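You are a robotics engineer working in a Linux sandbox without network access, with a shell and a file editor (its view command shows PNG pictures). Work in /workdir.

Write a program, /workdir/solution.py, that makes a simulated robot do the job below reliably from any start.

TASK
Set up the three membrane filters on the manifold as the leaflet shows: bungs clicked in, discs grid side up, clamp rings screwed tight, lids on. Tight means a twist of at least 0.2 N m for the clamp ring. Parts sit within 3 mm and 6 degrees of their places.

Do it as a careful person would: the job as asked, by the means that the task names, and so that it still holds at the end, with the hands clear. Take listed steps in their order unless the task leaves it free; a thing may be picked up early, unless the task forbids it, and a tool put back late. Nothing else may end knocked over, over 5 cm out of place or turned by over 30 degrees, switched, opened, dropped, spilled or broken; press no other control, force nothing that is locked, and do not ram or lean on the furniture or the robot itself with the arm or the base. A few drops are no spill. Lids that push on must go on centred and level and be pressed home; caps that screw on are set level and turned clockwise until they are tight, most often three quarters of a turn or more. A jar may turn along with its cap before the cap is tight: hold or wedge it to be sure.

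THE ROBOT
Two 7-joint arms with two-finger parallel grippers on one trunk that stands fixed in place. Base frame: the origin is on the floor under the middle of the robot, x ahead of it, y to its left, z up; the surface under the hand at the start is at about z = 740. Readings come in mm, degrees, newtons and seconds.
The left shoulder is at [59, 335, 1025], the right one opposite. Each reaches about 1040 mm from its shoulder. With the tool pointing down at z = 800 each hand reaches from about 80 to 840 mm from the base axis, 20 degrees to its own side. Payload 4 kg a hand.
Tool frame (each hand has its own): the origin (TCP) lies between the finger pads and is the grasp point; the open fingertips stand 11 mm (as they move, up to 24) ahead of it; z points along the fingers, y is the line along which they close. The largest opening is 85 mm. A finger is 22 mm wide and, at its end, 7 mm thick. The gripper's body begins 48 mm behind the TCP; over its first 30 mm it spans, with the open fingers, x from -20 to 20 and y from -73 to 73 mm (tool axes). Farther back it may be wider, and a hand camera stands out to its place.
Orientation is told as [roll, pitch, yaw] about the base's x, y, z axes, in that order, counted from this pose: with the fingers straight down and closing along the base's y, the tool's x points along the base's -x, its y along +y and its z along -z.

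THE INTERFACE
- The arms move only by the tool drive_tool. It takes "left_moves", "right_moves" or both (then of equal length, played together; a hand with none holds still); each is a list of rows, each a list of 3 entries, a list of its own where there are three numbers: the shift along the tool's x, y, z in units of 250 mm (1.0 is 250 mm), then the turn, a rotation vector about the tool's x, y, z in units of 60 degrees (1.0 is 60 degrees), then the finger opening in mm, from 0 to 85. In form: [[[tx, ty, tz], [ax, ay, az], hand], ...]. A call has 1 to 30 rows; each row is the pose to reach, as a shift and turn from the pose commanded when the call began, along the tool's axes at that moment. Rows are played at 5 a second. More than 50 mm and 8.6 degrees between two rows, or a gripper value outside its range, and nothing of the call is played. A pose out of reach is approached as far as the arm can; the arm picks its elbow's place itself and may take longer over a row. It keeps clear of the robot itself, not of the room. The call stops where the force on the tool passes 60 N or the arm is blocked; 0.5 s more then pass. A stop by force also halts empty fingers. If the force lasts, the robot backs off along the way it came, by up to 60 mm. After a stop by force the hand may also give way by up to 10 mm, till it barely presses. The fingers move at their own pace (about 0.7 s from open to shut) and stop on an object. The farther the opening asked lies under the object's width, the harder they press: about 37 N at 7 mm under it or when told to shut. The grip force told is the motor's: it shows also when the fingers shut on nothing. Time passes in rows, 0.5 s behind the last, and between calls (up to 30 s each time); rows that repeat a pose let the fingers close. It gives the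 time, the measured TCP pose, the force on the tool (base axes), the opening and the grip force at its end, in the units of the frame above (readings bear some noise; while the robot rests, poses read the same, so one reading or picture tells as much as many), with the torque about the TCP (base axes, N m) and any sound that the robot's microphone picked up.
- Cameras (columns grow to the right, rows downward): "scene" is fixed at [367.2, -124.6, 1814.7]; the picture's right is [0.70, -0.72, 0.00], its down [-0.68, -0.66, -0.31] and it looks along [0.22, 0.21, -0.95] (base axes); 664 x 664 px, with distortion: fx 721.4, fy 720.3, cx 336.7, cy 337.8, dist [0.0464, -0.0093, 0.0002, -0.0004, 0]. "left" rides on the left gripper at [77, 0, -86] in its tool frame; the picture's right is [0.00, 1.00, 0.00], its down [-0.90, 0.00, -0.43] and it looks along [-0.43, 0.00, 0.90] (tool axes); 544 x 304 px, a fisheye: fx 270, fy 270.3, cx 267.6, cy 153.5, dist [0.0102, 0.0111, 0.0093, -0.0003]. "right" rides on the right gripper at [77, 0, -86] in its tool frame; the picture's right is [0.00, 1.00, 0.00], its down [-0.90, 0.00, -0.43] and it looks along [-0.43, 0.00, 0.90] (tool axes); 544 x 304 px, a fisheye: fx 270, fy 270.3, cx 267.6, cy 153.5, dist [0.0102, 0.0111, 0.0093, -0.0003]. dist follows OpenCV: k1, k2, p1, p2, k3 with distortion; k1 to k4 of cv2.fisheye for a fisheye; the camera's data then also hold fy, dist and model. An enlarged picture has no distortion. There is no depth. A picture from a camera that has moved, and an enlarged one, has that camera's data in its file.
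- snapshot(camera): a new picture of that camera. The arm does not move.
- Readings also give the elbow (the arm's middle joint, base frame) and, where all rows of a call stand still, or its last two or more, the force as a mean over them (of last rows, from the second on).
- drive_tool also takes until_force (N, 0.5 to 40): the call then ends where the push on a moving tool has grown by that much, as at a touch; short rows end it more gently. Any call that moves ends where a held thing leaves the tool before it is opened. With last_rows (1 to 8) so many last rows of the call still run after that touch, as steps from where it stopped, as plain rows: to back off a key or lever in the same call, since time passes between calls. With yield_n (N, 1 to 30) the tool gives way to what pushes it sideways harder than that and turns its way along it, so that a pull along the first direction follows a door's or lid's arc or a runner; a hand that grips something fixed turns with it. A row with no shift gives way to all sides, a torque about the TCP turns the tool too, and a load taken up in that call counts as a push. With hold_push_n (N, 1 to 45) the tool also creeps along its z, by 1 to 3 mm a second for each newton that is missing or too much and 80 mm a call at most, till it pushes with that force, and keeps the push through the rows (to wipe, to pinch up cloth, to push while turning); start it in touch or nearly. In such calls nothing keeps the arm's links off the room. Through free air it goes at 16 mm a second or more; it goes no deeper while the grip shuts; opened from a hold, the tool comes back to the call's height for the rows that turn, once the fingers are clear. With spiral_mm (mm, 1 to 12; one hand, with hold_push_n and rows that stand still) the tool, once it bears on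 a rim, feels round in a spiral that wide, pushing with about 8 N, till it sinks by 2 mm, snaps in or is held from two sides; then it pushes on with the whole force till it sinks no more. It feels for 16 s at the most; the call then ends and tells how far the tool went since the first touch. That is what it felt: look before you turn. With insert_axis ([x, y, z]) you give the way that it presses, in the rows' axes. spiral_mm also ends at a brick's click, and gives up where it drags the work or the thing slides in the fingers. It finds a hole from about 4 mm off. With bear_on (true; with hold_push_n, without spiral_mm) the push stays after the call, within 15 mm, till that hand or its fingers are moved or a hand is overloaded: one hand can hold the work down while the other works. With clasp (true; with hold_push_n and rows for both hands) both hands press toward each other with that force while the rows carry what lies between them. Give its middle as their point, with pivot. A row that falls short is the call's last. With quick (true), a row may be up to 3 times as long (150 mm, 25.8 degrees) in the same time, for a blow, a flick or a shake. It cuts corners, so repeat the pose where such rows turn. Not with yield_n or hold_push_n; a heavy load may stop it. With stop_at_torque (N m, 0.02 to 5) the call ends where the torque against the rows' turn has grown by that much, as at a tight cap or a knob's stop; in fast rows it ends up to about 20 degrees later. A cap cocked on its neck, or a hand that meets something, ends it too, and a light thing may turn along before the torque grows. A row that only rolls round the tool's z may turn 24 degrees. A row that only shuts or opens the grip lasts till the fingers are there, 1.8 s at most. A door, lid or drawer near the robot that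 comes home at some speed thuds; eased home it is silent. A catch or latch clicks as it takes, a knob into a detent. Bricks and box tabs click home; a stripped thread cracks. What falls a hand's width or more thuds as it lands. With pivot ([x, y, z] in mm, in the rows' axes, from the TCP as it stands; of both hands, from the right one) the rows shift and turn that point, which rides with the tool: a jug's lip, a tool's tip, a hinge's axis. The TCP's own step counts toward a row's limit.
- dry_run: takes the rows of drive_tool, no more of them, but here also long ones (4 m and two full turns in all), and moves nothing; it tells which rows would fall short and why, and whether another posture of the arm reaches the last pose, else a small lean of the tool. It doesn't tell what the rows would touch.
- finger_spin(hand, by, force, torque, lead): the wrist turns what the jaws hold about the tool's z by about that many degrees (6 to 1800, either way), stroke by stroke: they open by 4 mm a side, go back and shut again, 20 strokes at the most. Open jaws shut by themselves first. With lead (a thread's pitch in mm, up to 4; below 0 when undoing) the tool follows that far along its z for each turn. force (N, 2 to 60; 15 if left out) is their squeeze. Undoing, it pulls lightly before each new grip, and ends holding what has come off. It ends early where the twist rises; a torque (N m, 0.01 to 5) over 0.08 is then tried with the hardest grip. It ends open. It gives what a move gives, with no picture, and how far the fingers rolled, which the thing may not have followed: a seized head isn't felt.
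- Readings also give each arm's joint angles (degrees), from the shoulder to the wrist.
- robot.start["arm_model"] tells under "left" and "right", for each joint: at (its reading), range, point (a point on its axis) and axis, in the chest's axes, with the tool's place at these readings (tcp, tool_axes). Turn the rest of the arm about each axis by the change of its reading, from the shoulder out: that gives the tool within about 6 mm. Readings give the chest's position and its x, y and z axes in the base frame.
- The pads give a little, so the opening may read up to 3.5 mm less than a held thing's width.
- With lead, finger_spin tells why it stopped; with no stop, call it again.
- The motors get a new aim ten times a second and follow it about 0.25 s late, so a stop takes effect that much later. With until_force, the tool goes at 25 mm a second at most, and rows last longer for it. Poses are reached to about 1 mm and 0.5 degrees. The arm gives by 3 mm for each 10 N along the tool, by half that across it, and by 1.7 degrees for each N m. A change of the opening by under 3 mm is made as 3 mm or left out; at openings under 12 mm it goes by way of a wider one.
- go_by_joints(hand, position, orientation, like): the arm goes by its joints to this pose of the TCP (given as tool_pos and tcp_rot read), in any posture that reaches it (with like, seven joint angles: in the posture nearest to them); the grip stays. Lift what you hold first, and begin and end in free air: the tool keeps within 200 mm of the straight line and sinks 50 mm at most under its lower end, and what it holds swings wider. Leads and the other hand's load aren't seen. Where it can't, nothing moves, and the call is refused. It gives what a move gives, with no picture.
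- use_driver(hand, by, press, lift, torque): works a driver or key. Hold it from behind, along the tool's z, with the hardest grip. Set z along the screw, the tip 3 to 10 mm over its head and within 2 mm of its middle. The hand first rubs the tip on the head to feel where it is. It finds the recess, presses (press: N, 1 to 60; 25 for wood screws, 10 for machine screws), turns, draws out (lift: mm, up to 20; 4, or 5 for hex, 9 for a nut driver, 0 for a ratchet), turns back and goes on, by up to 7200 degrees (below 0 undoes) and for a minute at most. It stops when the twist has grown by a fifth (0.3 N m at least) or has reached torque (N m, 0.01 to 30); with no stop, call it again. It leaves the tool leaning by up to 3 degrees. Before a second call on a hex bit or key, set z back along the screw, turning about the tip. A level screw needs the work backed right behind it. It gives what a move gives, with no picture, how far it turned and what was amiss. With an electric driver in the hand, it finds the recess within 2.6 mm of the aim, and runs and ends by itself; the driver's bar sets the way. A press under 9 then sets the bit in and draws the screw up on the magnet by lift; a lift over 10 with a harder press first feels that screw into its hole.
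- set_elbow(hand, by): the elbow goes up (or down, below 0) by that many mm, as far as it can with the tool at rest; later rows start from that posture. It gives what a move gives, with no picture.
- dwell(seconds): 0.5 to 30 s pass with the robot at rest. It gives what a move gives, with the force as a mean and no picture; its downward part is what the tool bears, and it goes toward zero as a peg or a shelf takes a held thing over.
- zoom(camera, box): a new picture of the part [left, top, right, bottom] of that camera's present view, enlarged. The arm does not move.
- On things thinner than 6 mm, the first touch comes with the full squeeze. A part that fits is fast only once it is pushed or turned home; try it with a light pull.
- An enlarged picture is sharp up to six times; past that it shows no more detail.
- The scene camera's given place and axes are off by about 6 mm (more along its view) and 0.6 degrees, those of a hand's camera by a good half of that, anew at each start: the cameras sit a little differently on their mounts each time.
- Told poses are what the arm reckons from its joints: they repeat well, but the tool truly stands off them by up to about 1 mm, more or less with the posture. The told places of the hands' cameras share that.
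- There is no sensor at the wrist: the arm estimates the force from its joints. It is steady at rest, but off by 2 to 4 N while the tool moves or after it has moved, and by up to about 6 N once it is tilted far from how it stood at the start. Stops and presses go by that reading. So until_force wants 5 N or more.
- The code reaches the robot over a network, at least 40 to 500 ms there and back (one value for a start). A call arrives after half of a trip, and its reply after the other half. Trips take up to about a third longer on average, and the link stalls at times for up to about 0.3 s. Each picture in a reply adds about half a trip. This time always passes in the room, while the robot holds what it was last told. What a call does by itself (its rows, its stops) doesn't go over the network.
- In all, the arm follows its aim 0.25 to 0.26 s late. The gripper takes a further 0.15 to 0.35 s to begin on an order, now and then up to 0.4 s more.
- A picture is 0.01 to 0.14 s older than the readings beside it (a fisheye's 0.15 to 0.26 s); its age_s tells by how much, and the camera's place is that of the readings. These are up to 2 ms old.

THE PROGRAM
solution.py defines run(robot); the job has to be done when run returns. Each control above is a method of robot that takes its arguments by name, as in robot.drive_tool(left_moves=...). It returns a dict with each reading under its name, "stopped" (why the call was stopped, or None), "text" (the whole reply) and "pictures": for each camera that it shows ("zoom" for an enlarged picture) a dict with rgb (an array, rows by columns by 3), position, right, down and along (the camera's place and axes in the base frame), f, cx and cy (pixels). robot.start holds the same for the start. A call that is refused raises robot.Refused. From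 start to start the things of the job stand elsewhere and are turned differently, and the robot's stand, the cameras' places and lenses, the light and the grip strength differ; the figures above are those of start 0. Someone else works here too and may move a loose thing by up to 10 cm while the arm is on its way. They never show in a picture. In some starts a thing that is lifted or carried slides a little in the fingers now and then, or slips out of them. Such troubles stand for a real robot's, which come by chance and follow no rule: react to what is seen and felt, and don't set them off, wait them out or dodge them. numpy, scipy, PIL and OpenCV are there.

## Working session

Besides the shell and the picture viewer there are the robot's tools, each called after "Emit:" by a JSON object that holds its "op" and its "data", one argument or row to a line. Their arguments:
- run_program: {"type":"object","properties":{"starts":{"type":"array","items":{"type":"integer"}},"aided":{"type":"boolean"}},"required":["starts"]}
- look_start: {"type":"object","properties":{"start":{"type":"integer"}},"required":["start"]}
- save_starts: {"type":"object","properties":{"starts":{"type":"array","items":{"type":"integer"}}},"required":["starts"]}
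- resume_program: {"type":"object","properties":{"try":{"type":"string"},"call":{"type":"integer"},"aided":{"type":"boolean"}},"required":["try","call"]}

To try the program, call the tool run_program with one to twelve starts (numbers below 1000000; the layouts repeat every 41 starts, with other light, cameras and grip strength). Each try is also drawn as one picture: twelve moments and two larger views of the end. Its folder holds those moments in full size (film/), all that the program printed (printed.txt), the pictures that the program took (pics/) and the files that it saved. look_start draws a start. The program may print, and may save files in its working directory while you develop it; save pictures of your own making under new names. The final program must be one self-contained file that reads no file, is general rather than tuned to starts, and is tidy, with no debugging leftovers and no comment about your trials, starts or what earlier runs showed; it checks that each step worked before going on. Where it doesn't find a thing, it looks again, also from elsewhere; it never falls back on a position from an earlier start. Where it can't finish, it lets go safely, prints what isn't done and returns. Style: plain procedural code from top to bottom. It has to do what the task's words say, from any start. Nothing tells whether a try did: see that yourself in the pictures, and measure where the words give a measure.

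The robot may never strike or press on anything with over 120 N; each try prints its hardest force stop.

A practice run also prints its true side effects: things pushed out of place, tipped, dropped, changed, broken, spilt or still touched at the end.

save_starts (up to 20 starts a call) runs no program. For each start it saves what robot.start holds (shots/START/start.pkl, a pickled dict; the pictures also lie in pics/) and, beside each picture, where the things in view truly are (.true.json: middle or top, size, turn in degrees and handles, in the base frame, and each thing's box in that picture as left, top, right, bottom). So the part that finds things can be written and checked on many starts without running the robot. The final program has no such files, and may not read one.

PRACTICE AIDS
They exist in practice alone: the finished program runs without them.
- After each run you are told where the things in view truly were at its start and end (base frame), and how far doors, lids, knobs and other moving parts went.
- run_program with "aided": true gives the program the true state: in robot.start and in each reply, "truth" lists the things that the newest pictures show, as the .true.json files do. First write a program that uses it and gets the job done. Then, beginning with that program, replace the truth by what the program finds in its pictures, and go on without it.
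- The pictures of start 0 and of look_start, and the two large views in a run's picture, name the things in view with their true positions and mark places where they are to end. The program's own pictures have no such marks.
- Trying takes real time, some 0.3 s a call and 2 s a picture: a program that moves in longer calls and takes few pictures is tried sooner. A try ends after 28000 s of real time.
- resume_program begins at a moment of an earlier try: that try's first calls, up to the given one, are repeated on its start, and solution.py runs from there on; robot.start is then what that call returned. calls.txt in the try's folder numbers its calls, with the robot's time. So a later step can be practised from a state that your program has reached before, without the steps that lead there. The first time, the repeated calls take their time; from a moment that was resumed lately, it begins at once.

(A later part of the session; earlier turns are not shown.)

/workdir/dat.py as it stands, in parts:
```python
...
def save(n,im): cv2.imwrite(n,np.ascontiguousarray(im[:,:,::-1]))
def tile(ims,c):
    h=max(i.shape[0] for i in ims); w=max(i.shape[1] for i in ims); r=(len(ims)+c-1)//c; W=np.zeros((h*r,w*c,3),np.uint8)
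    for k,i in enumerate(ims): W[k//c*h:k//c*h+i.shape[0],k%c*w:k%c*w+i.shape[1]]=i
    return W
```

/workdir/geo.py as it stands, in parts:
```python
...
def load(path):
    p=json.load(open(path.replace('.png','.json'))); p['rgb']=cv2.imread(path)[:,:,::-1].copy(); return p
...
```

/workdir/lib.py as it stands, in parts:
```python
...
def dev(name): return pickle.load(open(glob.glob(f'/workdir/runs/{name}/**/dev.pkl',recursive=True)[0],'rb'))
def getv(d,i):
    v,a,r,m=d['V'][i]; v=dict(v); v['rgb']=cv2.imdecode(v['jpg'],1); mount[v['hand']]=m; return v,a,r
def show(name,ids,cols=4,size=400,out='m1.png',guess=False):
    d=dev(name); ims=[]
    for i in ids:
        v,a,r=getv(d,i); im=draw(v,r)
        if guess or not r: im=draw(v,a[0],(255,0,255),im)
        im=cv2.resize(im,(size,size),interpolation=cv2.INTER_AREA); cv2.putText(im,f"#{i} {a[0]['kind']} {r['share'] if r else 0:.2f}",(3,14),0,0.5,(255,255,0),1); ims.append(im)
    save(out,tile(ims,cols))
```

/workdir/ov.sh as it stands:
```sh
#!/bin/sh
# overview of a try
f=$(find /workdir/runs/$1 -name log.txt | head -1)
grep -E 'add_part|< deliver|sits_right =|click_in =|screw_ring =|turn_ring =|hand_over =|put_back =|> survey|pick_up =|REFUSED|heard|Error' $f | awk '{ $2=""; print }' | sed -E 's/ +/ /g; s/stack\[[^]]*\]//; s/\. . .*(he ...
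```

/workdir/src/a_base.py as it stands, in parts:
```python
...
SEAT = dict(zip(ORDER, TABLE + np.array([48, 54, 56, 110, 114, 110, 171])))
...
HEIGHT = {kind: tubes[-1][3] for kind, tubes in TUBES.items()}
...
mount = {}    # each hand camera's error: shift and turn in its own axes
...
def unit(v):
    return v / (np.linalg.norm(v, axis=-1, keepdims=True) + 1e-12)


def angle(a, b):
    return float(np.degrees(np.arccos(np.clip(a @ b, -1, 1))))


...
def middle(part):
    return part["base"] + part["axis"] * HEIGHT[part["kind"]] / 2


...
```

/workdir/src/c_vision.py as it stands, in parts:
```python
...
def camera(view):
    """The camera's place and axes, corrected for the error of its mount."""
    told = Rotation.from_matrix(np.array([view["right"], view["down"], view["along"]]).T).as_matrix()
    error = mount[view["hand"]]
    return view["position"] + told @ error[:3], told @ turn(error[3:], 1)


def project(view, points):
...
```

View /workdir/start0/pics/000_scene.png

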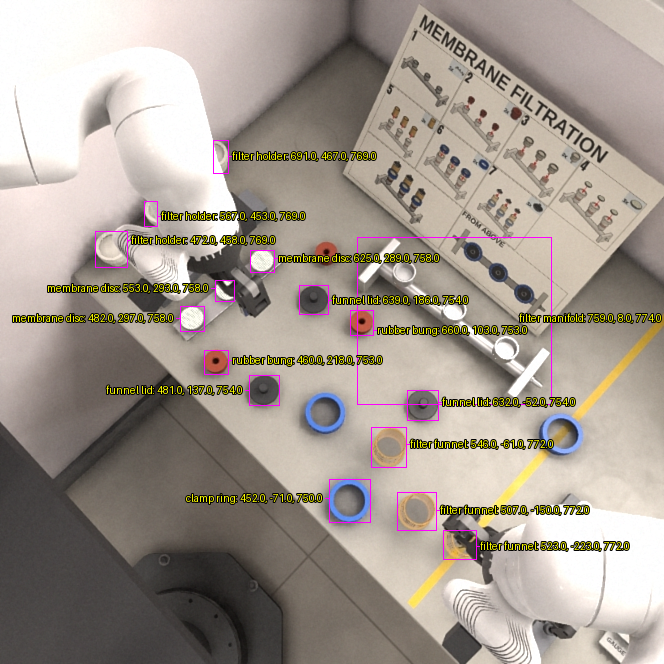

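```bash
cd /workdir && ls runs runs/018_start0 runs/019* | head -60; cat exp.py; grep -rhoE "commanded pose[^\"]{0,200}" runs --include=*.txt | sed -E 's/[0-9.-]+/N/g' | sort | uniq -c | sort -rn | head
```

```text
runs:
003_start0
004_start10
005_start10
006_start10
007_start10
008_start10
009_start10
010_start10
011_start10
012_start10
013_start10
014_start10
015_start10
017_start0
017_start10
017_start14
017_start19
017_start23
017_start26
017_start31
017_start33
017_start37
017_start4
017_start5
017_start7
018_start0
018_start10
018_start4
018_start7
019_start10

runs/018_start0:
calls.txt
dev.pkl
film
film.png
log.txt
pics
printed.txt
solution.py

runs/019_start10:
calls.txt
exp.txt
film
film.png
pics
printed.txt
solution.py

def run(robot):
    read_robot(robot.start); out=open('exp.txt','w')
    def go(rows,tag,**k):
        here,f=pose('left')
        now.update(robot.drive_tool(left_moves=[[(np.array(r,float)@f/250).tolist(),[0,0,0],85] for r in rows],**k))
        cmd[:]+=rows[-1]
        print(tag,np.round(rows[-1],2),'err',np.round(pose('left')[0]-cmd,1),now['left_tcp_rot'],round(now['t'],1),file=out)
    for P,R in (((560,200,950),attitude(165,0)),((740,-60,960),attitude(150,24))):
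        q=inverse('left',np.array([P],float),R)[0][0]; swing_to(robot,'left',q); cmd=forward('left',q[None])[0][0]
        print('arrived',pose('left')[0]-cmd,file=out)
        for i in range(3): go([[0,0,0]],'still')
        for ax in np.eye(3):
            for s in (0.2,-0.2,0.4,-0.4,0.8,-0.8,2,-2): go([ax*s],'one')
        for ax in np.eye(3)[:2]:
            for s in (0.4,-0.4,0.8,-0.8): go([ax*s]*6,'hold')
        for ax in np.eye(3)[:2]:
            for s in (0.8,-0.8): go([ax*s*k/6 for k in range(1,7)],'slow')
        for i in range(5): go([[0,0,-4.]],'down')
        for i in range(4): go([[0,0,-1.5],[0,0,-3.]],'downF',until_force=6)
        go([[0,0,16.],[0,0,32.]],'up')
        for i in range(2): go([[0,0,-2.*k] for k in range(1,9)],'downslow',until_force=6)
        for i in range(2): go([[0,0,0]]*5,'still5')
    257 commanded pose now lies on the 
     35 commanded pose now lies on the
      5 commanded pose now lies on the row's line, as far along as the tool got
      2 commanded pose is now the measured one']
      2 commanded pose is now the measured one
```

```bash
cd /workdir && grep -rhoE ".{0,260}commanded pose.{0,200}" runs --include=*.txt | sed -E 's/[0-9.-]+/N/g' | sort | uniq -c | sort -rn | head; head -30 runs/018_start0/calls.txt | cut -c1-250; cat runs/019_start10/exp.txt | head -70
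```

```text
    133  N  N     N d l [N, N, N] [N, N, N] F [N, N, N] op N N qN N STOP stopped in row N (left hand): the force on the tool changed by as much as was asked; the commanded pose now lies on the 
     70  N N     N d l [N, N, N] [N, N, N] F [N, N, N] op N N qN N STOP stopped in row N (left hand): the force on the tool changed by as much as was asked; the commanded pose now lies on the 
     44 N N     N d l [N, N, N] [N, N, N] F [N, N, N] op N N qN N STOP stopped in row N (left hand): the force on the tool changed by as much as was asked; the commanded pose now lies on the 
     25 N N     N d r [N, N, N] [N, N, N] F [N, N, N] op N N qN N STOP stopped in row N (right hand): the force on the tool changed by as much as was asked; the commanded pose now lies on the
      6  N  N     N d r [N, N, N] [N, N, N] F [N, N, N] op N N qN N STOP stopped in row N (right hand): the force on the tool changed by as much as was asked; the commanded pose now lies on the
      5 touch t N [N, N, N] [N, N, N] F [N, N, N] T [N, N, N] op N N ["stopped in row N (left hand): the force on the tool changed by as much as was asked; the commanded pose now lies on the row's line, as far along as the tool got"]
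      4  N N    N d l [N, N, N] [N, N, N] F [N, N, N] op N N qN N STOP stopped in row N (left hand): the force on the tool changed by as much as was asked; the commanded pose now lies on the 
      4  N  N    N d l [N, N, N] [N, N, N] F [N, N, N] op N N qN N STOP stopped in row N (left hand): the force on the tool changed by as much as was asked; the commanded pose now lies on the 
      2 N N    N d r [N, N, N] [N, N, N] F [N, N, N] op N N qN N STOP stopped in row N (right hand): the force on the tool changed by as much as was asked; the commanded pose now lies on the
      2 N N    N d l [N, N, N] [N, N, N] F [N, N, N] op N N qN N STOP stopped in row N (left hand): the force on the tool changed by as much as was asked; the commanded pose now lies on the 
1 1.2 s drive_tool
2 2.6 s drive_tool
3 10.6 s go_by_joints
4 19.6 s go_by_joints
5 19.7 s snapshot
6 22.2 s go_by_joints
7 22.4 s snapshot
8 24.6 s go_by_joints
9 24.8 s snapshot
10 26.7 s go_by_joints
11 26.9 s snapshot
12 29.2 s go_by_joints
13 29.4 s snapshot
14 32.5 s go_by_joints
15 32.7 s snapshot
16 34.3 s go_by_joints
17 34.4 s snapshot
18 37.6 s go_by_joints
19 37.7 s snapshot
20 40.0 s go_by_joints
21 40.2 s snapshot
22 61.1 s go_by_joints
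23 66.3 s go_by_joints
24 67.2 s drive_tool
25 67.3 s zoom
26 71.6 s go_by_joints
27 72.4 s drive_tool
28 72.5 s zoom
29 76.3 s go_by_joints
30 77.2 s drive_tool
arrived [-0.30715723 -0.36693868 -0.40007842]
still [0 0 0] err [-0.2 -0.3 -0.1] [0.0, -0.1, 165.1] 9.4
still [0 0 0] err [-0.2 -0.3 -0.1] [0.0, -0.2, 165.1] 10.5
still [0 0 0] err [-0.2 -0.3 -0.1] [0.0, -0.2, 165.1] 11.6
one [0.2 0.  0. ] err [-0.4 -0.3 -0.1] [0.0, -0.2, 165.1] 12.6
one [-0.2 -0.  -0. ] err [-0.2 -0.3 -0.1] [0.0, -0.2, 165.1] 13.6
one [0.4 0.  0. ] err [ 0.3 -0.4  0.1] [0.0, -0.2, 165.1] 14.7
one [-0.4 -0.  -0. ] err [ 0.3 -0.4  0.3] [0.0, -0.1, 165.1] 15.7
one [0.8 0.  0. ] err [-0.5 -0.4  0.2] [0.0, -0.2, 165.1] 16.8
one [-0.8 -0.  -0. ] err [ 0.3 -0.4  0.2] [0.0, -0.2, 165.1] 17.8
one [2. 0. 0.] err [0.1 0.4 0.5] [0.0, -0.1, 165.1] 18.8
one [-2. -0. -0.] err [-0.1 -0.3 -0.1] [0.0, -0.2, 165.1] 19.9
one [0.  0.2 0. ] err [ 0.1 -0.3 -0. ] [0.0, -0.2, 165.1] 20.9
one [-0.  -0.2 -0. ] err [ 0.1 -0.1 -0. ] [0.0, -0.2, 165.1] 22.0
one [0.  0.4 0. ] err [ 0.1 -0.5 -0. ] [0.0, -0.2, 165.1] 23.0
one [-0.  -0.4 -0. ] err [ 0.1 -0.1 -0. ] [0.0, -0.2, 165.1] 24.1
one [0.  0.8 0. ] err [ 0.2  0.1 -0.2] [0.0, -0.2, 165.1] 25.1
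one [-0.  -0.8 -0. ] err [-0.  -0.4 -0. ] [0.0, -0.1, 165.1] 26.1
one [0. 2. 0.] err [ 0.3  0.  -0.2] [0.0, -0.2, 165.1] 27.2
one [-0. -2. -0.] err [-0.2 -0.5 -0. ] [0.0, -0.1, 165.1] 28.2
one [0.  0.  0.2] err [-0.1 -0.3 -0.3] [0.0, -0.2, 165.1] 29.3
one [-0.  -0.  -0.2] err [-0.1 -0.3 -0.1] [0.0, -0.2, 165.1] 30.4
one [0.  0.  0.4] err [-0.1 -0.3 -0.5] [0.0, -0.2, 165.1] 31.4
one [-0.  -0.  -0.4] err [-0.1 -0.3 -0.1] [0.0, -0.2, 165.1] 32.4
one [0.  0.  0.8] err [-0.1 -0.3  0.2] [0.0, -0.1, 165.1] 33.5
one [-0.  -0.  -0.8] err [-0.2 -0.3  0.1] [0.0, -0.2, 165.1] 34.5
one [0. 0. 2.] err [ 0.2 -0.3  0.4] [0.0, -0.1, 165.1] 35.6
one [-0. -0. -2.] err [-0.2 -0.1 -0.2] [0.0, -0.2, 165.1] 36.6
hold [0.4 0.  0. ] err [-0.5 -0.1  0.1] [0.0, -0.2, 165.1] 38.6
hold [-0.4 -0.  -0. ] err [-0.1 -0.1  0.1] [0.0, -0.2, 165.1] 40.7
hold [0.8 0.  0. ] err [ 0.1 -0.3  0.1] [0.0, -0.2, 165.1] 42.7
hold [-0.8 -0.  -0. ] err [-0.  -0.3  0.1] [0.0, -0.2, 165.1] 44.7
hold [0.  0.4 0. ] err [-0.  -0.7  0.1] [0.0, -0.2, 165.1] 46.8
hold [-0.  -0.4 -0. ] err [-0.  -0.3  0.1] [0.0, -0.2, 165.1] 48.9
hold [0.  0.8 0. ] err [-0.  0. -0.] [0.0, -0.2, 165.1] 50.9
hold [-0.  -0.8 -0. ] err [-0.  -0.2  0.1] [0.0, -0.2, 165.1] 53.0
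slow [0.8 0.  0. ] err [ 0.4 -0.5  0.1] [0.0, -0.2, 165.1] 55.0
slow [-0.8 -0.  -0. ] err [-0.  -0.4  0.4] [0.0, -0.1, 165.1] 57.0
slow [0.  0.8 0. ] err [ 0.1  0.2 -0. ] [0.0, -0.2, 165.1] 59.1
slow [-0.  -0.8 -0. ] err [-0.  -0.2  0.1] [0.0, -0.2, 165.1] 61.1
down [ 0.  0. -4.] err [0.3 0.  0.2] [0.0, -0.2, 165.1] 62.2
down [ 0.  0. -4.] err [ 0.4 -0.2 -0.5] [0.0, -0.2, 165.1] 63.2
down [ 0.  0. -4.] err [-0.5 -0.1 -0.3] [0.0, -0.2, 165.1] 64.3
down [ 0.  0. -4.] err [ 0.1 -0.2 -0.2] [0.0, -0.2, 165.1] 65.3
down [ 0.  0. -4.] err [-0.1 -0.1 -0.2] [0.0, -0.2, 165.1] 66.4
downF [ 0.  0. -3.] err [-0.1 -0.1 -0.4] [0.0, -0.2, 165.1] 67.6
downF [ 0.  0. -3.] err [-0.2 -0.2 -0.7] [0.0, -0.2, 165.1] 68.9
downF [ 0.  0. -3.] err [-0.  -0.2  0.5] [0.0, -0.2, 165.1] 70.2
downF [ 0.  0. -3.] err [ 0.4  0.  -0.3] [0.0, -0.2, 165.1] 71.4
up [ 0.  0. 32.] err [0.1 0.  0.4] [0.0, -0.1, 165.1] 72.7
downslow [  0.   0. -16.] err [ 0.2 -0.2 -0.2] [0.0, -0.2, 165.1] 75.1
downslow [  0.   0. -16.] err [ 0.1 -0.2  0.1] [0.0, -0.2, 165.1] 77.5
still5 [0 0 0] err [-0.  -0.2  0.2] [0.0, -0.2, 165.1] 79.4
still5 [0 0 0] err [-0.  -0.2  0.2] [0.0, -0.2, 165.1] 81.3
arrived [-0.0516382  -0.39797924  0.01161092]
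still [0 0 0] err [-0.2 -0.2  0. ] [0.0, 24.1, 149.9] 85.3
still [0 0 0] err [-0.2 -0.1  0. ] [0.0, 24.1, 149.9] 86.3
still [0 0 0] err [-0.2 -0.1  0. ] [0.0, 24.1, 149.9] 87.5
one [0.2 0.  0. ] err [-0.4 -0.1  0. ] [0.0, 24.1, 149.9] 88.5
one [-0.2 -0.  -0. ] err [-0.2 -0.1  0. ] [0.0, 24.1, 149.9] 89.6
one [0.4 0.  0. ] err [-0.6 -0.1  0. ] [0.0, 24.1, 149.9] 90.6
one [-0.4 -0.  -0. ] err [-0.2 -0.1  0. ] [0.0, 24.1, 149.9] 91.7
one [0.8 0.  0. ] err [0.  0.  0.3] [0.0, 24.1, 150.0] 92.7
one [-0.8 -0.  -0. ] err [-0.1  0.   0.3] [0.0, 24.1, 149.9] 93.7
one [2. 0. 0.] err [ 0.  -0.6  0.5] [0.0, 24.1, 150.0] 94.8
one [-2. -0. -0.] err [-0.2 -0.2  0.2] [0.0, 24.1, 149.9] 95.8
one [0.  0.2 0. ] err [ 0.1  0.1 -0.2] [0.0, 24.1, 149.9] 96.9
one [-0.  -0.2 -0. ] err [ 0.2  0.3 -0.1] [0.0, 24.1, 149.9] 97.9
one [0.  0.4 0. ] err [ 0.2 -0.1 -0.1] [0.0, 24.1, 149.9] 98.9
one [-0.  -0.4 -0. ] err [ 0.1  0.2 -0.1] [0.0, 24.1, 149.9] 99.9
```

```bash
cd /workdir && for s in 0 4 7 10; do echo "== $s"; ./ov.sh 018_start$s | cut -c1-700; done
```

```text
== 0
2 survey_room;70 survey_room
89 add_part bung ;104 pick_up=(left,0);194 deliver=False;201 put_back=None;201 survey;238 pick_up=(left,0);303 deliver=True;306 sits_right=True;319 heard: snap;321 click_in=True;321 add_part=True
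321 add_part bung ;341 pick_up=(left,0);429 deliver=False;438 put_back=None;438 survey;477 pick_up=(left,0);492 deliver=True;495 sits_right=True;505 heard: snap;507 click_in=True;507 add_part=True
507 add_part bung ;528 pick_up=(right,0);577 deliver=True;580 sits_right=True;592 heard: snap;594 click_in=True;594 add_part=True
594 add_part holder ;617 pick_up=(left,0);635 deliver=True;638 sits_right=True;638 add_part=True
638 add_part holder ;662 pick_up=(left,0);681 deliver=True;684 sits_right=True;684 add_part=True
684 add_part holder ;700 pick_up=(left,0);720 deliver=True;723 sits_right=True;723 add_part=True
723 add_part disc ;745 pick_up=None;745 survey;783 pick_up=None;783 survey;822 pick_up=None;822 survey;862 pick_up=(left,0);898 deliver=True;901 sits_right=True;901 add_part=True
901 add_part disc ;917 pick_up=(right,0);919 put_back=None;919 survey;960 pick_up=None;960 survey;999 pick_up=None;999 survey;1039 pick_up=(right,0);1103 deliver=True;1106 sits_right=True;1106 add_part=True
1106 add_part disc ;1126 pick_up=(right,0);1145 deliver=True;1148 sits_right=False;1179 pick_up=None;1209 pick_up=None;1234 pick_up=None;1234 survey;1253 survey;1271 survey;1289 survey;1307 add_part=False
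1307 add_part funnel ;1329 pick_up=(left,0);1347 deliver=True;1350 sits_right=True;1350 add_part=True
1350 add_part funnel ;1369 pick_up=(left,0);1387 deliver=True;1390 sits_right=False;1394 pick_up=None;1394 survey;1427 pick_up=(left,0);1432 heard: thud;1444 deliver=True;1447 sits_right=False;1447 survey;1490 pick_up=(right,1);1492 REFUSED go_by_joints it found no way there; nothing mov;1492 hand_over=False;1499 put_back=None;1499 survey;1543 pick_up=(right,1);1545 REFUSED go_by_joints it found no way there; nothing mov;1545 hand_over=False;1553 put_back=None;1553 survey;1600 pick_up=(right,1);1602 REFUSED go_by_joints it found no way there; nothing mov;1602 hand_over=False;1609 put_back=None;1609 survey;1650 pick_up=(right,1);1652 REFUSED go_by_joints it found no way there; nothing mov;165
1679 add_part ring ;1698 pick_up=(left,0);1722 deliver=True;1725 sits_right=True;1725 add_part=True;1835 turn_ring=True;1840 screw_ring=True
1840 add_part lid ;1866 pick_up=(left,0);1885 deliver=True;1888 sits_right=True;1888 add_part=True;
== 4
2 survey_room;69 survey_room
87 add_part bung ;108 pick_up=(left,0);180 deliver=False;187 put_back=None;187 survey;226 pick_up=(left,0);314 deliver=False;321 put_back=None;321 survey;354 pick_up=(left,0);444 deliver=False;451 put_back=None;451 survey;485 pick_up=(left,0);569 deliver=False;576 put_back=None;576 survey;611 pick_up=(left,0);683 deliver=False;690 put_back=None;690 survey;728 pick_up=(left,0);816 deliver=False;823 put_back=None;823 survey;856 pick_up=(left,0);949 deliver=False;956 put_back=None;956 survey;975 add_part=False
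975 add_part bung ;993 pick_up=(left,0);1092 deliver=True;1095 sits_right=True;1105 heard: snap;1107 click_in=True;1107 add_part=True
1107 add_part bung ;1128 pick_up=(right,0);1160 deliver=True;1163 sits_right=True;1174 heard: snap;1176 click_in=True;1176 add_part=True
1176 add_part holder ;1191 pick_up=(left,0);1209 deliver=True;1212 sits_right=True;1212 add_part=True
1212 add_part holder ;1236 pick_up=(left,1);1257 hand_over=True;1276 deliver=True;1279 sits_right=True;1279 add_part=True
1279 add_part disc ;1297 pick_up=(left,0);1316 deliver=True;1319 sits_right=True;1319 add_part=True
1319 add_part disc ;1341 pick_up=(left,0);1356 deliver=True;1359 sits_right=True;1359 add_part=True
1359 add_part funnel ;1379 pick_up=(left,0);1396 deliver=True;1399 sits_right=False;1420 pick_up=(left,0);1433 deliver=True;1436 sits_right=False;1451 pick_up=(left,0);1465 deliver=True;1468 sits_right=False;1488 pick_up=(left,0);1503 deliver=True;1506 sits_right=False;1506 survey;1526 pick_up=None;1526 survey;1545 pick_up=None;1545 survey;1564 pick_up=None;1564 survey;1583 add_part=False
1583 add_part funnel ;1583 pick_up=None;1583 survey;1602 pick_up=None;1602 survey;1621 pick_up=None;1621 survey;1640 pick_up=None;1640 survey;1659 pick_up=None;1659 survey;1678 pick_up=None;1678 survey;1697 pick_up=None;1697 survey;1716 add_part=False;
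== 7
2 survey_room;68 survey_room
87 add_part bung ;102 pick_up=(left,0);127 deliver=False;134 put_back=None;134 survey;171 pick_up=(left,0);196 deliver=False;204 put_back=None;204 survey;239 pick_up=(left,0);264 deliver=False;272 put_back=None;272 survey;311 pick_up=(left,0);336 deliver=False;344 put_back=None;344 survey;383 pick_up=(left,0);408 deliver=False;416 put_back=None;416 survey;455 pick_up=(left,0);480 deliver=False;488 put_back=None;488 survey;531 pick_up=(left,0);556 deliver=False;564 put_back=None;564 survey;584 add_part=False
584 add_part bung ;603 pick_up=(left,0);627 deliver=False;635 put_back=None;635 survey;670 pick_up=(left,0);694 deliver=False;702 put_back=None;702 survey;742 pick_up=(left,0);766 deliver=False;774 put_back=None;774 survey;809 pick_up=(left,0);833 deliver=False;841 put_back=None;841 survey;880 pick_up=(left,0);904 deliver=False;912 put_back=None;912 survey;950 pick_up=(left,0);974 deliver=False;982 put_back=None;982 survey;1017 pick_up=(left,0);1041 deliver=False;1049 put_back=None;1049 survey;1069 add_part=False
1069 add_part bung ;1087 pick_up=(left,0);1111 deliver=False;1119 put_back=None;1119 survey;1160 pick_up=(left,0);1184 deliver=False;1192 put_back=None;1192 survey;1227 pick_up=(left,0);1251 deliver=False;1259 put_back=None;1259 survey;1298 pick_up=(left,0);1322 deliver=False;1330 put_back=None;1330 survey;1367 pick_up=(left,0);1391 deliver=False;1399 put_back=None;1399 survey;1434 pick_up=(left,0);1458 deliver=False;1466 put_back=None;1466 survey;1506 pick_up=(left,0);1530 deliver=False;1538 put_back=None;1538 survey;1558 add_part=False;
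== 10
2 survey_room;75 survey_room
93 add_part bung ;115 pick_up=(left,0);150 REFUSED go_by_joints it found no way there; nothing move;152 REFUSED go_by_joints it found no way there; nothing move;154 deliver=False;161 put_back=None;161 survey;195 pick_up=(left,0);278 deliver=False;285 put_back=None;285 survey;318 pick_up=(left,0);383 deliver=False;384 REFUSED go_by_joints it found no way there; nothing move;386 put_back=None;386 survey;427 pick_up=(left,0);465 deliver=False;472 put_back=None;472 survey;506 pick_up=(left,0);530 deliver=False;537 put_back=None;537 survey;574 pick_up=(left,0);599 deliver=False;606 put_back=None;606 survey;644 pick_up=(left,0);669 deliver=False;676 put_back=None;676 survey;695 add_part=False
695 add_part bung ;709 pick_up=(left,0);759 deliver=True;762 sits_right=True;776 heard: snap;778 click_in=True;778 add_part=True
778 add_part bung ;796 pick_up=(left,0);856 deliver=True;859 sits_right=True;873 heard: snap;875 click_in=True;875 add_part=True
875 add_part holder ;875 pick_up=None;875 survey;914 pick_up=(left,0);915 deliver=False;917 put_back=None;917 survey;953 pick_up=(left,0);985 deliver=True;988 sits_right=True;988 add_part=True
988 add_part holder ;990 pick_up=None;990 survey;1030 pick_up=(left,0);1049 deliver=True;1052 sits_right=True;1052 add_part=True
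1052 add_part disc ;1071 pick_up=(left,0);1073 put_back=None;1073 survey;1112 pick_up=(left,0);1131 deliver=True;1134 sits_right=True;1134 add_part=True
1134 add_part disc ;1153 pick_up=(left,0);1171 deliver=True;1174 sits_right=True;1174 add_part=True
1174 add_part funnel ;1196 pick_up=(left,0);1211 deliver=True;1214 sits_right=True;1214 add_part=True
1214 add_part funnel ;1230 pick_up=(left,0);1248 deliver=True;1251 sits_right=False;1265 pick_up=(left,0);1280 deliver=True;1283 sits_right=True;1283 add_part=True
1283 add_part ring ;1304 pick_up=(left,0);1326 deliver=True;1329 sits_right=True;1329 add_part=True;1336 screw_ring=False;1341 screw_ring=False
1341 add_part ring ;1360 pick_up=(right,0);1383 deliver=True;1386 sits_right=True;1386 add_part=True;1393 screw_ring=False;1399 screw_ring=False
1399 add_part lid ;1419 pick_up=(left,0);1434 deliver=True;1437 sits_right=True;1437 add_part=True
1437 add_part lid ;1460 pick_up=(left,0);1475 deliver=True;1478 sits_right=True;1478 add_part=True;
```

```bash
cd /workdir && cat t3.py dat.py truth.py; ls shots | head -50 | tr '\n' ' '; python - <<'E'
import json,glob,collections
c=collections.Counter()
for f in glob.glob('/workdir/shots/*/pics/*.true.json'):
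    d=json.load(open(f))
    T=d if isinstance(d,list) else d.get('things',d)
    for t in T:
        c[(t['name'],tuple(t.get('size',())) if 0 else '',round(t.get('centre',t.get('top'))[2],1),round(t.get('tilt',0)))]+=1
for k in sorted(c): print(k,c[k])
print(T[0])
E
```

```text
from lib import *
import sys
for name in sys.argv[1:]:
    d=dev(name); print(name, {h:d['mount'][h].round(2) for h in HANDS})
    for i,(v,a,r,m) in enumerate(d['V']):
        if a[1:3]==(5,4):
            mount[v['hand']]=m; g=a[0]
            if not r: print(i,g['kind'],'none',end=' | '); continue
            place,spin=v['tool']; dd=(middle(r)-middle(g)); ray=unit(middle(g)-camera(v)[0])
            print(i,v['hand'][0],g['kind'],f"ray{dd@ray:.1f} x{dd@np.cross(spin[:,1],ray):.1f} y{dd@spin[:,1]:.1f} t{angle(r['axis'],g['axis']):.1f} s{r['share']:.2f}",end=' | ')
    print()
import pickle, glob, numpy as np, cv2
SS=[0,4,5,7,10,14,19,23,26,31,33,37]
def D(s): return pickle.load(open(glob.glob(f'/workdir/runs/01[78]_start{s}/**/data.pkl',recursive=True)[0],'rb'))
def save(n,im): cv2.imwrite(n,np.ascontiguousarray(im[:,:,::-1]))
def tile(ims,c):
    h=max(i.shape[0] for i in ims); w=max(i.shape[1] for i in ims); r=(len(ims)+c-1)//c; W=np.zeros((h*r,w*c,3),np.uint8)
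    for k,i in enumerate(ims): W[k//c*h:k//c*h+i.shape[0],k%c*w:k%c*w+i.shape[1]]=i
    return W
import json, pickle, numpy as np
def things(s):
    out=[]
    for c in ('scene','left','right'):
        for t in json.load(open(f'/workdir/shots/{s}/pics/000_{c}.true.json'))['things']:
            if not any(o['name']==t['name'] and o['centre']==t['centre'] for o in out): out.append(t)
    return out
def start(s): return pickle.load(open(f'/workdir/shots/{s}/start.pkl','rb'))
0 1 10 1005 11 12 13 14 15 16 17 18 19 2 20 21 22 23 24 25 26 27 28 29 3 30 31 32 33 34 35 36 37 38 39 4 41 5 51 6 7 8 9 92 ('clamp ring', '', 750.0, 0) 132
('filter funnel', '', 772.0, 0) 396
('filter holder', '', 769.0, 0) 345
('filter holder', '', 769.0, 180) 18
('filter holder', '', 774.0, 0) 33
('filter manifold', '', 774.0, 0) 132
('funnel lid', '', 754.0, 0) 396
('membrane disc', '', 758.0, 0) 396
('rubber bung', '', 753.0, 0) 264
{'name': 'filter manifold', 'centre': [541.0, 100.0, 774.0], 'size': [340.0, 92.0, 68.0], 'yaw': -95.0, 'tilt': 0, 'foot_top_z': [740.0, 808.0], 'box': [85, 79, 298, 162]}
```

```bash
cd /workdir && python - <<'E'
from lib import *
for name in ('018_start0','018_start4','018_start10','018_start7'):
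    d=dev(name); print(name); last=None
    for i,(v,a,r,m) in enumerate(d['V']):
        if a[1:3]==(6,1): last=i
        if a[1:3]==(5,4) and last is not None:
            last=None
            mount[v['hand']]=m; g=a[0]
            if not r: print(i,g['kind'],'none',end=' | '); continue
            place,spin=v['tool']; dd=(middle(r)-middle(g)); ray=unit(middle(g)-camera(v)[0])
            op=v['blocks'][1][0][1]*2
            print(i,v['hand'][0],g['kind'],f"op{op:.1f} ray{dd@ray:.1f} x{dd@np.cross(spin[:,1],ray):.1f} y{dd@spin[:,1]:.1f} Y{(middle(r)-place)@spin[:,1]:.1f} t{angle(r['axis'],g['axis']):.1f} s{r['share']:.2f}")
E
```

```text
018_start0
16 l bung op32.7 ray0.9 x-0.4 y-0.2 Y0.0 t0.4 s0.57
40 l bung op32.7 ray2.1 x0.2 y0.4 Y0.1 t0.5 s0.55
59 l bung op32.7 ray0.6 x-0.5 y0.5 Y0.3 t0.3 s0.58
82 l bung op33.1 ray0.9 x-0.1 y0.4 Y0.2 t0.2 s0.52
92 r bung op32.7 ray3.9 x0.5 y0.3 Y0.5 t0.8 s0.57
104 l holder op50.2 ray-0.3 x0.4 y0.6 Y0.1 t0.1 s0.63
110 l holder op49.8 ray0.2 x0.3 y0.1 Y0.0 t0.5 s0.66
116 l holder op50.2 ray-0.1 x-0.2 y1.7 Y0.7 t1.4 s0.69
128 l disc op37.2 ray-1.0 x-0.0 y0.8 Y0.0 t0.7 s0.62
149 r disc op37.6 ray-2.3 x1.2 y-0.2 Y0.2 t1.7 s0.66
166 r disc op37.2 ray-0.3 x-0.0 y0.3 Y0.2 t3.1 s0.67
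209 l funnel op43.3 ray2.4 x0.6 y1.0 Y-0.2 t0.3 s0.81
215 l funnel op42.9 ray3.5 x0.3 y0.7 Y0.1 t0.5 s0.82
223 l funnel op43.3 ray0.4 x-0.9 y-0.2 Y0.1 t1.9 s0.79
262 l ring op58.9 ray0.9 x-0.0 y0.5 Y0.0 t0.1 s0.71
270 l lid op14.1 ray0.7 x0.0 y0.3 Y0.2 t0.7 s0.61
018_start4
16 l bung op32.3 ray3.1 x-0.6 y-0.2 Y0.0 t0.1 s0.51
38 l bung op32.3 ray2.3 x-1.1 y-0.0 Y-0.2 t0.4 s0.56
62 l bung op32.3 ray2.3 x-1.3 y-1.4 Y-0.3 t0.9 s0.56
86 l bung op32.3 ray2.1 x-0.2 y0.3 Y0.2 t0.1 s0.51
109 l bung op32.8 ray2.9 x-1.0 y-0.1 Y0.0 t0.6 s0.39
131 l bung op32.3 ray2.5 x-0.1 y0.3 Y0.2 t0.2 s0.50
155 l bung op32.3 ray2.3 x-1.2 y-0.5 Y0.2 t0.4 s0.54
179 l bung op32.3 ray3.4 x-0.1 y0.3 Y0.2 t0.6 s0.54
204 r bung op33.2 ray2.1 x-0.7 y0.1 Y0.3 t0.2 s0.51
213 l holder op49.9 ray0.3 x-0.2 y-1.3 Y-0.0 t0.6 s0.63
223 r holder op49.3 ray4.6 x2.3 y0.1 Y0.4 t0.3 s0.71
229 l disc op38.1 ray0.8 x0.1 y0.7 Y0.6 t1.5 s0.63
235 l disc op38.1 ray2.0 x1.0 y0.4 Y0.1 t0.4 s0.61
241 l funnel op43.6 ray-0.3 x0.1 y0.1 Y0.1 t0.3 s0.66
248 l funnel op43.6 ray-0.5 x0.2 y0.7 Y0.2 t0.2 s0.64
255 l funnel op43.6 ray-0.7 x0.2 y0.9 Y0.4 t0.3 s0.64
266 l funnel op44.0 ray-0.8 x1.6 y-0.2 Y-0.1 t0.6 s0.56
018_start10
18 l bung op32.8 ray3.3 x-0.4 y-0.1 Y0.1 t0.4 s0.50
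38 l bung op32.8 ray1.9 x-0.3 y0.4 Y0.2 t0.8 s0.47
61 l bung op32.8 ray3.0 x-0.4 y0.2 Y-0.1 t0.8 s0.52
83 l bung op32.8 ray6.9 x-1.5 y1.2 Y0.4 t2.4 s0.53
107 l bung op32.8 ray3.6 x-0.6 y0.4 Y0.1 t0.7 s0.47
131 l bung op32.5 ray3.0 x-0.9 y-0.6 Y0.1 t0.8 s0.48
155 l bung op32.8 ray2.4 x-0.8 y-0.4 Y-0.1 t1.1 s0.47
179 l bung op32.8 ray3.3 x-0.6 y-0.4 Y0.1 t0.2 s0.49
197 l bung op32.0 ray3.0 x-0.8 y0.6 Y0.4 t1.5 s0.51
218 l holder op49.6 ray0.3 x-0.4 y0.5 Y-0.2 t0.8 s0.70
231 l holder op49.6 ray0.5 x-0.1 y-0.0 Y0.3 t0.7 s0.68
241 l disc op38.0 ray-0.6 x-0.0 y0.4 Y0.3 t1.3 s0.70
250 l disc op38.0 ray-1.3 x-0.4 y0.9 Y0.5 t1.9 s0.68
256 l funnel op43.2 ray0.1 x0.6 y0.9 Y0.4 t0.2 s0.66
262 l funnel op43.6 ray0.5 x-0.2 y0.0 Y0.4 t0.2 s0.70
269 l funnel op43.6 ray0.6 x0.5 y-0.7 Y0.3 t0.3 s0.70
275 l ring op58.0 ray-0.0 x-0.5 y0.5 Y0.1 t0.6 s0.62
285 r ring op58.4 ray-1.1 x-0.1 y-0.2 Y0.5 t0.9 s0.63
295 l lid op13.6 ray-0.6 x0.5 y-0.0 Y0.3 t0.0 s0.70
301 l lid op14.0 ray-0.2 x-0.1 y0.2 Y0.2 t0.0 s0.71
018_start7
16 l bung op32.9 ray5.6 x-0.6 y-0.5 Y0.1 t2.4 s0.50
40 l bung op32.9 ray2.9 x-0.6 y0.5 Y0.1 t0.6 s0.48
64 l bung op32.9 ray5.4 x-1.0 y0.2 Y0.1 t1.7 s0.48
88 l bung op32.9 ray2.1 x-0.2 y0.6 Y-0.2 t0.4 s0.47
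112 l bung op32.9 ray2.6 x0.0 y0.3 Y0.2 t0.4 s0.47
136 l bung op33.2 ray3.4 x0.2 y-0.9 Y-0.1 t1.0 s0.50
160 l bung op32.9 ray3.6 x-0.4 y0.8 Y0.1 t0.6 s0.51
184 l bung op32.9 ray1.6 x-0.1 y-0.7 Y0.2 t0.8 s0.52
208 l bung op32.5 ray2.2 x-0.8 y1.6 Y0.5 t0.6 s0.55
232 l bung op32.5 ray2.4 x-0.2 y0.9 Y0.1 t0.7 s0.55
256 l bung op32.5 ray2.0 x-0.5 y0.6 Y0.2 t0.8 s0.55
280 l bung op32.5 ray2.3 x-0.4 y0.9 Y0.4 t0.5 s0.53
304 l bung op32.5 ray2.2 x-0.5 y0.2 Y0.7 t0.7 s0.54
328 l bung op32.5 ray1.9 x-0.0 y0.0 Y0.1 t0.5 s0.57
352 l bung op32.5 ray1.9 x-0.8 y1.4 Y0.5 t1.7 s0.56
376 l bung op32.5 ray1.8 x-0.6 y-0.2 Y0.2 t0.6 s0.54
400 l bung op32.5 ray1.2 x-0.9 y-1.0 Y-0.1 t0.7 s0.57
424 l bung op32.5 ray2.3 x-0.5 y0.3 Y0.3 t0.9 s0.55
448 l bung op32.5 ray2.7 x-0.3 y1.0 Y0.5 t1.0 s0.54
472 l bung op32.5 ray1.5 x-0.8 y0.8 Y0.3 t0.3 s0.54
496 l bung op32.5 ray1.6 x-0.7 y0.2 Y0.3 t0.8 s0.55
```

```bash
cd /workdir && python - <<'E'
from lib import *
d=dev('018_start4')
print([(i,a[0]['kind'],a[1:3]) for i,(v,a,r,m) in enumerate(d['V']) if 229<=i<=250])
show('018_start4',[16,18,229,232,241,243,244,223],4,380)
E
```

```text
[(229, 'disc', (5, 4)), (230, 'disc', (14, 30)), (231, 'holder', (7, 0.5)), (232, 'disc', (4, 2)), (233, 'disc', (14, 1)), (234, 'disc', (6, 1)), (235, 'disc', (5, 4)), (236, 'disc', (14, 30)), (237, 'holder', (7, 0.5)), (238, 'disc', (4, 2)), (239, 'funnel', (14, 1)), (240, 'funnel', (6, 1)), (241, 'funnel', (5, 4)), (242, 'funnel', (14, 30)), (243, 'disc', (7, 0.5)), (244, 'funnel', (4, 2)), (245, 'funnel', (14, 18)), (246, 'funnel', (14, 1)), (247, 'funnel', (6, 1)), (248, 'funnel', (5, 4)), (249, 'funnel', (14, 30)), (250, 'disc', (7, 0.5))]
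```

View /workdir/m1.png

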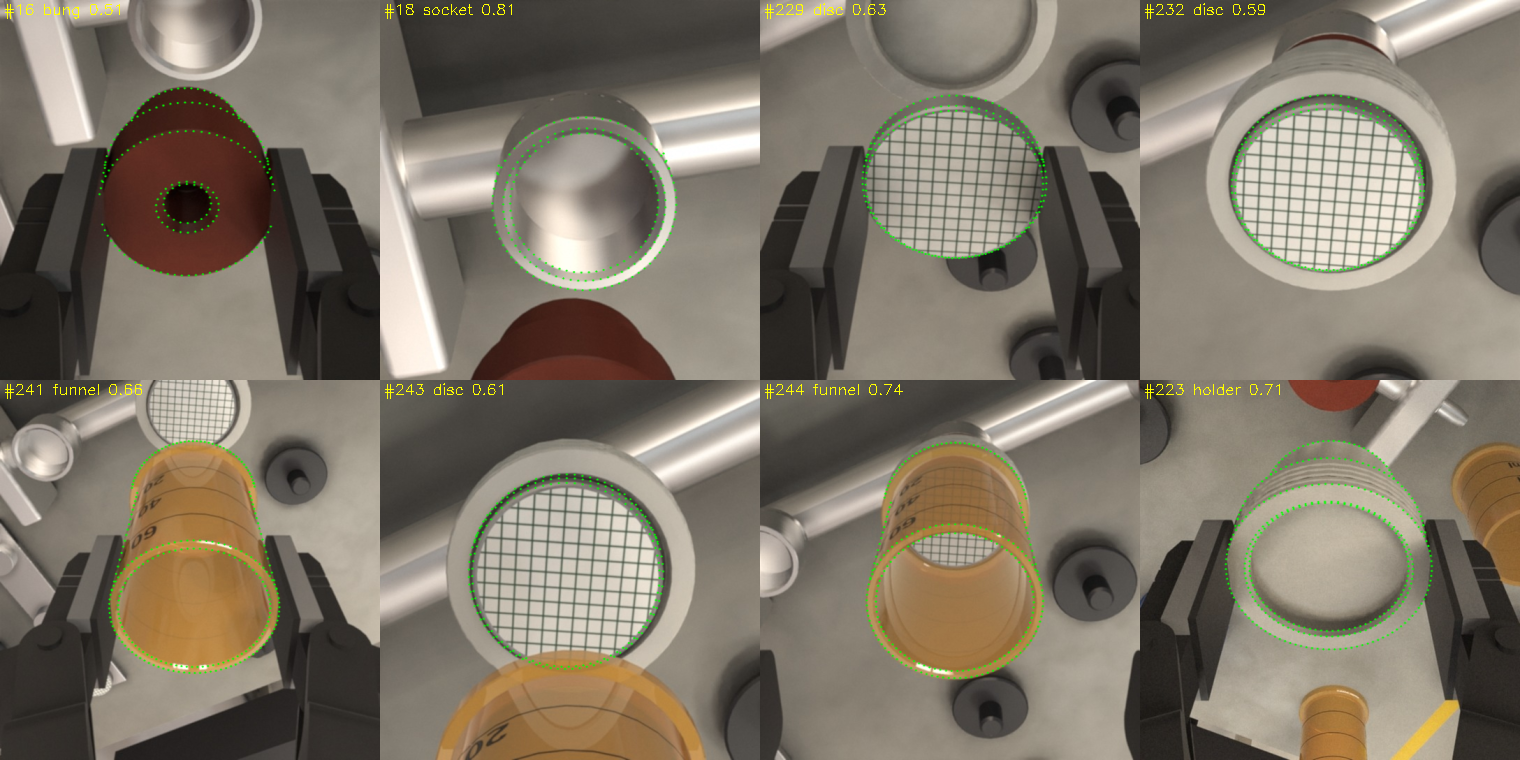

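```bash
cd /workdir && python - <<'E'
from lib import *
import collections
for name in ('018_start0','018_start4','018_start10','018_start7'):
    d=dev(name); print(name); c=collections.defaultdict(list)
    for i,(v,a,r,m) in enumerate(d['V']):
        if not r or r['axis'][2]<0.99: continue
        k=r['kind']; top=(r['base']+HEIGHT[k]*r['axis'])[2]-HEIGHT[k]
        if a[1:3] in((6,1),(14,1)): 
            if top<770: c['loose%d'%a[1],k,v['hand'][0]].append(top-740-15*(k=='disc'))
        if a[1:3]==(7,0.5): c['guide',k,v['hand'][0]].append(top-SEAT[k])
        if a[1:3]==(4,2): c['check',k,v['hand'][0]].append(top-SEAT[k])
    for k in sorted(c): print('  ',*k,np.round(c[k][:8],1))
E
```

```text
018_start0
   check bung l [1.2 1.3]
   check bung r [1.1]
   check disc l [0.5]
   check disc r [-0.2  6. ]
   check funnel l [ 0.1 -0.1]
   check holder l [0.2 0.1 0. ]
   check lid l [-0.3]
   check ring l [-0.4]
   guide bung l [ 0.2  0.1 -0. ]
   guide disc l [0.1 4.8 7.7]
   guide funnel l [ 0.3  0.2 -0. ]
   guide holder l [-0.   0.3]
   guide holder r [-0.2 -0.2 -0.4 -0.5 -0.5]
   guide socket l [-0.2 -0.2 -0.2 -0.3 -0.2 -0.1 -0.1 -0.4]
   guide socket r [-0.9 -0.9 -0.6]
   loose14 bung l [-0.1 -0.1  0.1  0. ]
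   loose14 bung r [-0.1]
   loose14 disc l [1.  1.  1.2 0.2]
   loose14 disc r [-0.4 -0.1 -0.1 -0.2 -0.1]
   loose14 funnel l [-0.8 -0.3 -0.2]
   loose14 holder l [ 0.  -0.  -0.2]
   loose14 lid l [-0.2]
   loose14 ring l [0.1]
   loose6 bung l [ 0.2 -0.1 -0.2  0. ]
   loose6 bung r [-0.3]
   loose6 disc l [0.7 0.6 0.2 0.1]
   loose6 disc r [ 0.2 -0.8  0.1 -0.7  0.2]
   loose6 funnel l [-0.5 -0.2 -0.2]
   loose6 holder l [ 0.1  0.1 -0.2]
   loose6 lid l [-0.]
   loose6 ring l [-0.1]
018_start4
   check bung l [1.]
   check bung r [1.4]
   check disc l [1.  1.2]
   check funnel l [ 0.1 -0.1]
   check holder l [0.2]
   check holder r [0.5]
   guide bung l [-0.3]
   guide bung r [-0.]
   guide disc l [ 4.4  7.8 11.4 11.7]
   guide holder l [0.6 0.2]
   guide socket l [-0.   0.1  0.2  0.2 -0.1 -0.2 -0.   0.3]
   guide socket r [0.2 0.3]
   loose14 bung l [-0.3 -0.1 -0.3 -0.  -0.3 -0.1 -0.2 -0.1]
   loose14 bung r [0.3]
   loose14 disc l [0.9 1.1]
   loose14 funnel l [-0.5]
   loose14 holder l [5.]
   loose6 bung l [-0.3 -0.3 -0.3 -0.2 -0.3 -0.1 -0.2 -0.3]
   loose6 bung r [-0.2]
   loose6 disc l [1.5 1.4]
   loose6 funnel l [-0.1]
   loose6 holder l [4.9]
018_start10
   check bung l [1.  1.3]
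   check disc l [3.  0.8]
   check funnel l [0.4 0.  0.1]
   check holder l [0.1 0.1]
   check lid l [-0.  -0.2]
   check ring l [-0.2]
   check ring r [-0.7]
   guide bung l [-0.3 -0.2  0. ]
   guide disc l [0.6 4.2 1.1]
   guide funnel l [-0.1  0.4  0.1  0.2  0.3  0.1  0.2]
   guide funnel r [-0.1]
   guide holder l [0.4 0.5]
   guide socket l [-0.1 -0.7 -0.  -0.3  0.3  0.4  0.6 -0.1]
   loose14 bung l [-0.1 -0.3 -0.2 -0.3 -0.2 -0.  -0.4 -0.3]
   loose14 disc l [1.  0.5 1.2]
   loose14 funnel l [0.5 0.2]
   loose14 holder l [-0.3  0.   0.3]
   loose14 lid l [-0.1 -0.1]
   loose14 ring l [0.2]
   loose14 ring r [0.3]
   loose6 bung l [-0.2 -0.3 -0.5 -0.4 -0.3 -0.6 -0.4 -0.5]
   loose6 disc l [1.4 1.1 0.6]
   loose6 funnel l [0.3 0.3]
   loose6 holder l [-0.4 -0.1 -0.1]
   loose6 lid l [-0.2  0.1]
   loose6 ring l [0.1]
   loose6 ring r [-0.]
018_start7
   loose14 bung l [-0.3 -0.1 -0.3 -0.4 -0.1 -0.2 -0.1 -0.4]
   loose6 bung l [-0.2 -0.2 -0.2 -0.2 -0.3 -0.2 -0.3 -0.4]
```

```bash
cd /workdir && python - <<'E'
from lib import *
ims=[]
for name,ids in (('018_start0',None),('018_start4',None),('018_start10',None)):
    d=dev(name)
    L=[i for i,(v,a,r,m) in enumerate(d['V']) if r and r['kind']=='disc' and a[1:3]==(6,1) and r['base'][2]<770]
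    for i in (L[0],L[-1]):
        v,a,r=getv(d,i); p=project(v,middle(r)); h=150; x,y=int(p[0]),int(p[1])
        im=v['rgb'][max(y-h,0):y+h,max(x-h,0):x+h]; ims.append(cv2.resize(im,(500,500),interpolation=cv2.INTER_CUBIC)); print(name,i,v['rgb'].shape,v['f'])
save('m1.png',tile(ims,3))
E
```

```text
018_start0 121 (544, 544, 3) 993.8
018_start0 164 (544, 544, 3) 991.2
018_start4 228 (544, 544, 3) 961.5
018_start4 234 (544, 544, 3) 967.2
018_start10 236 (544, 544, 3) 991.2
018_start10 248 (544, 544, 3) 993.8
```

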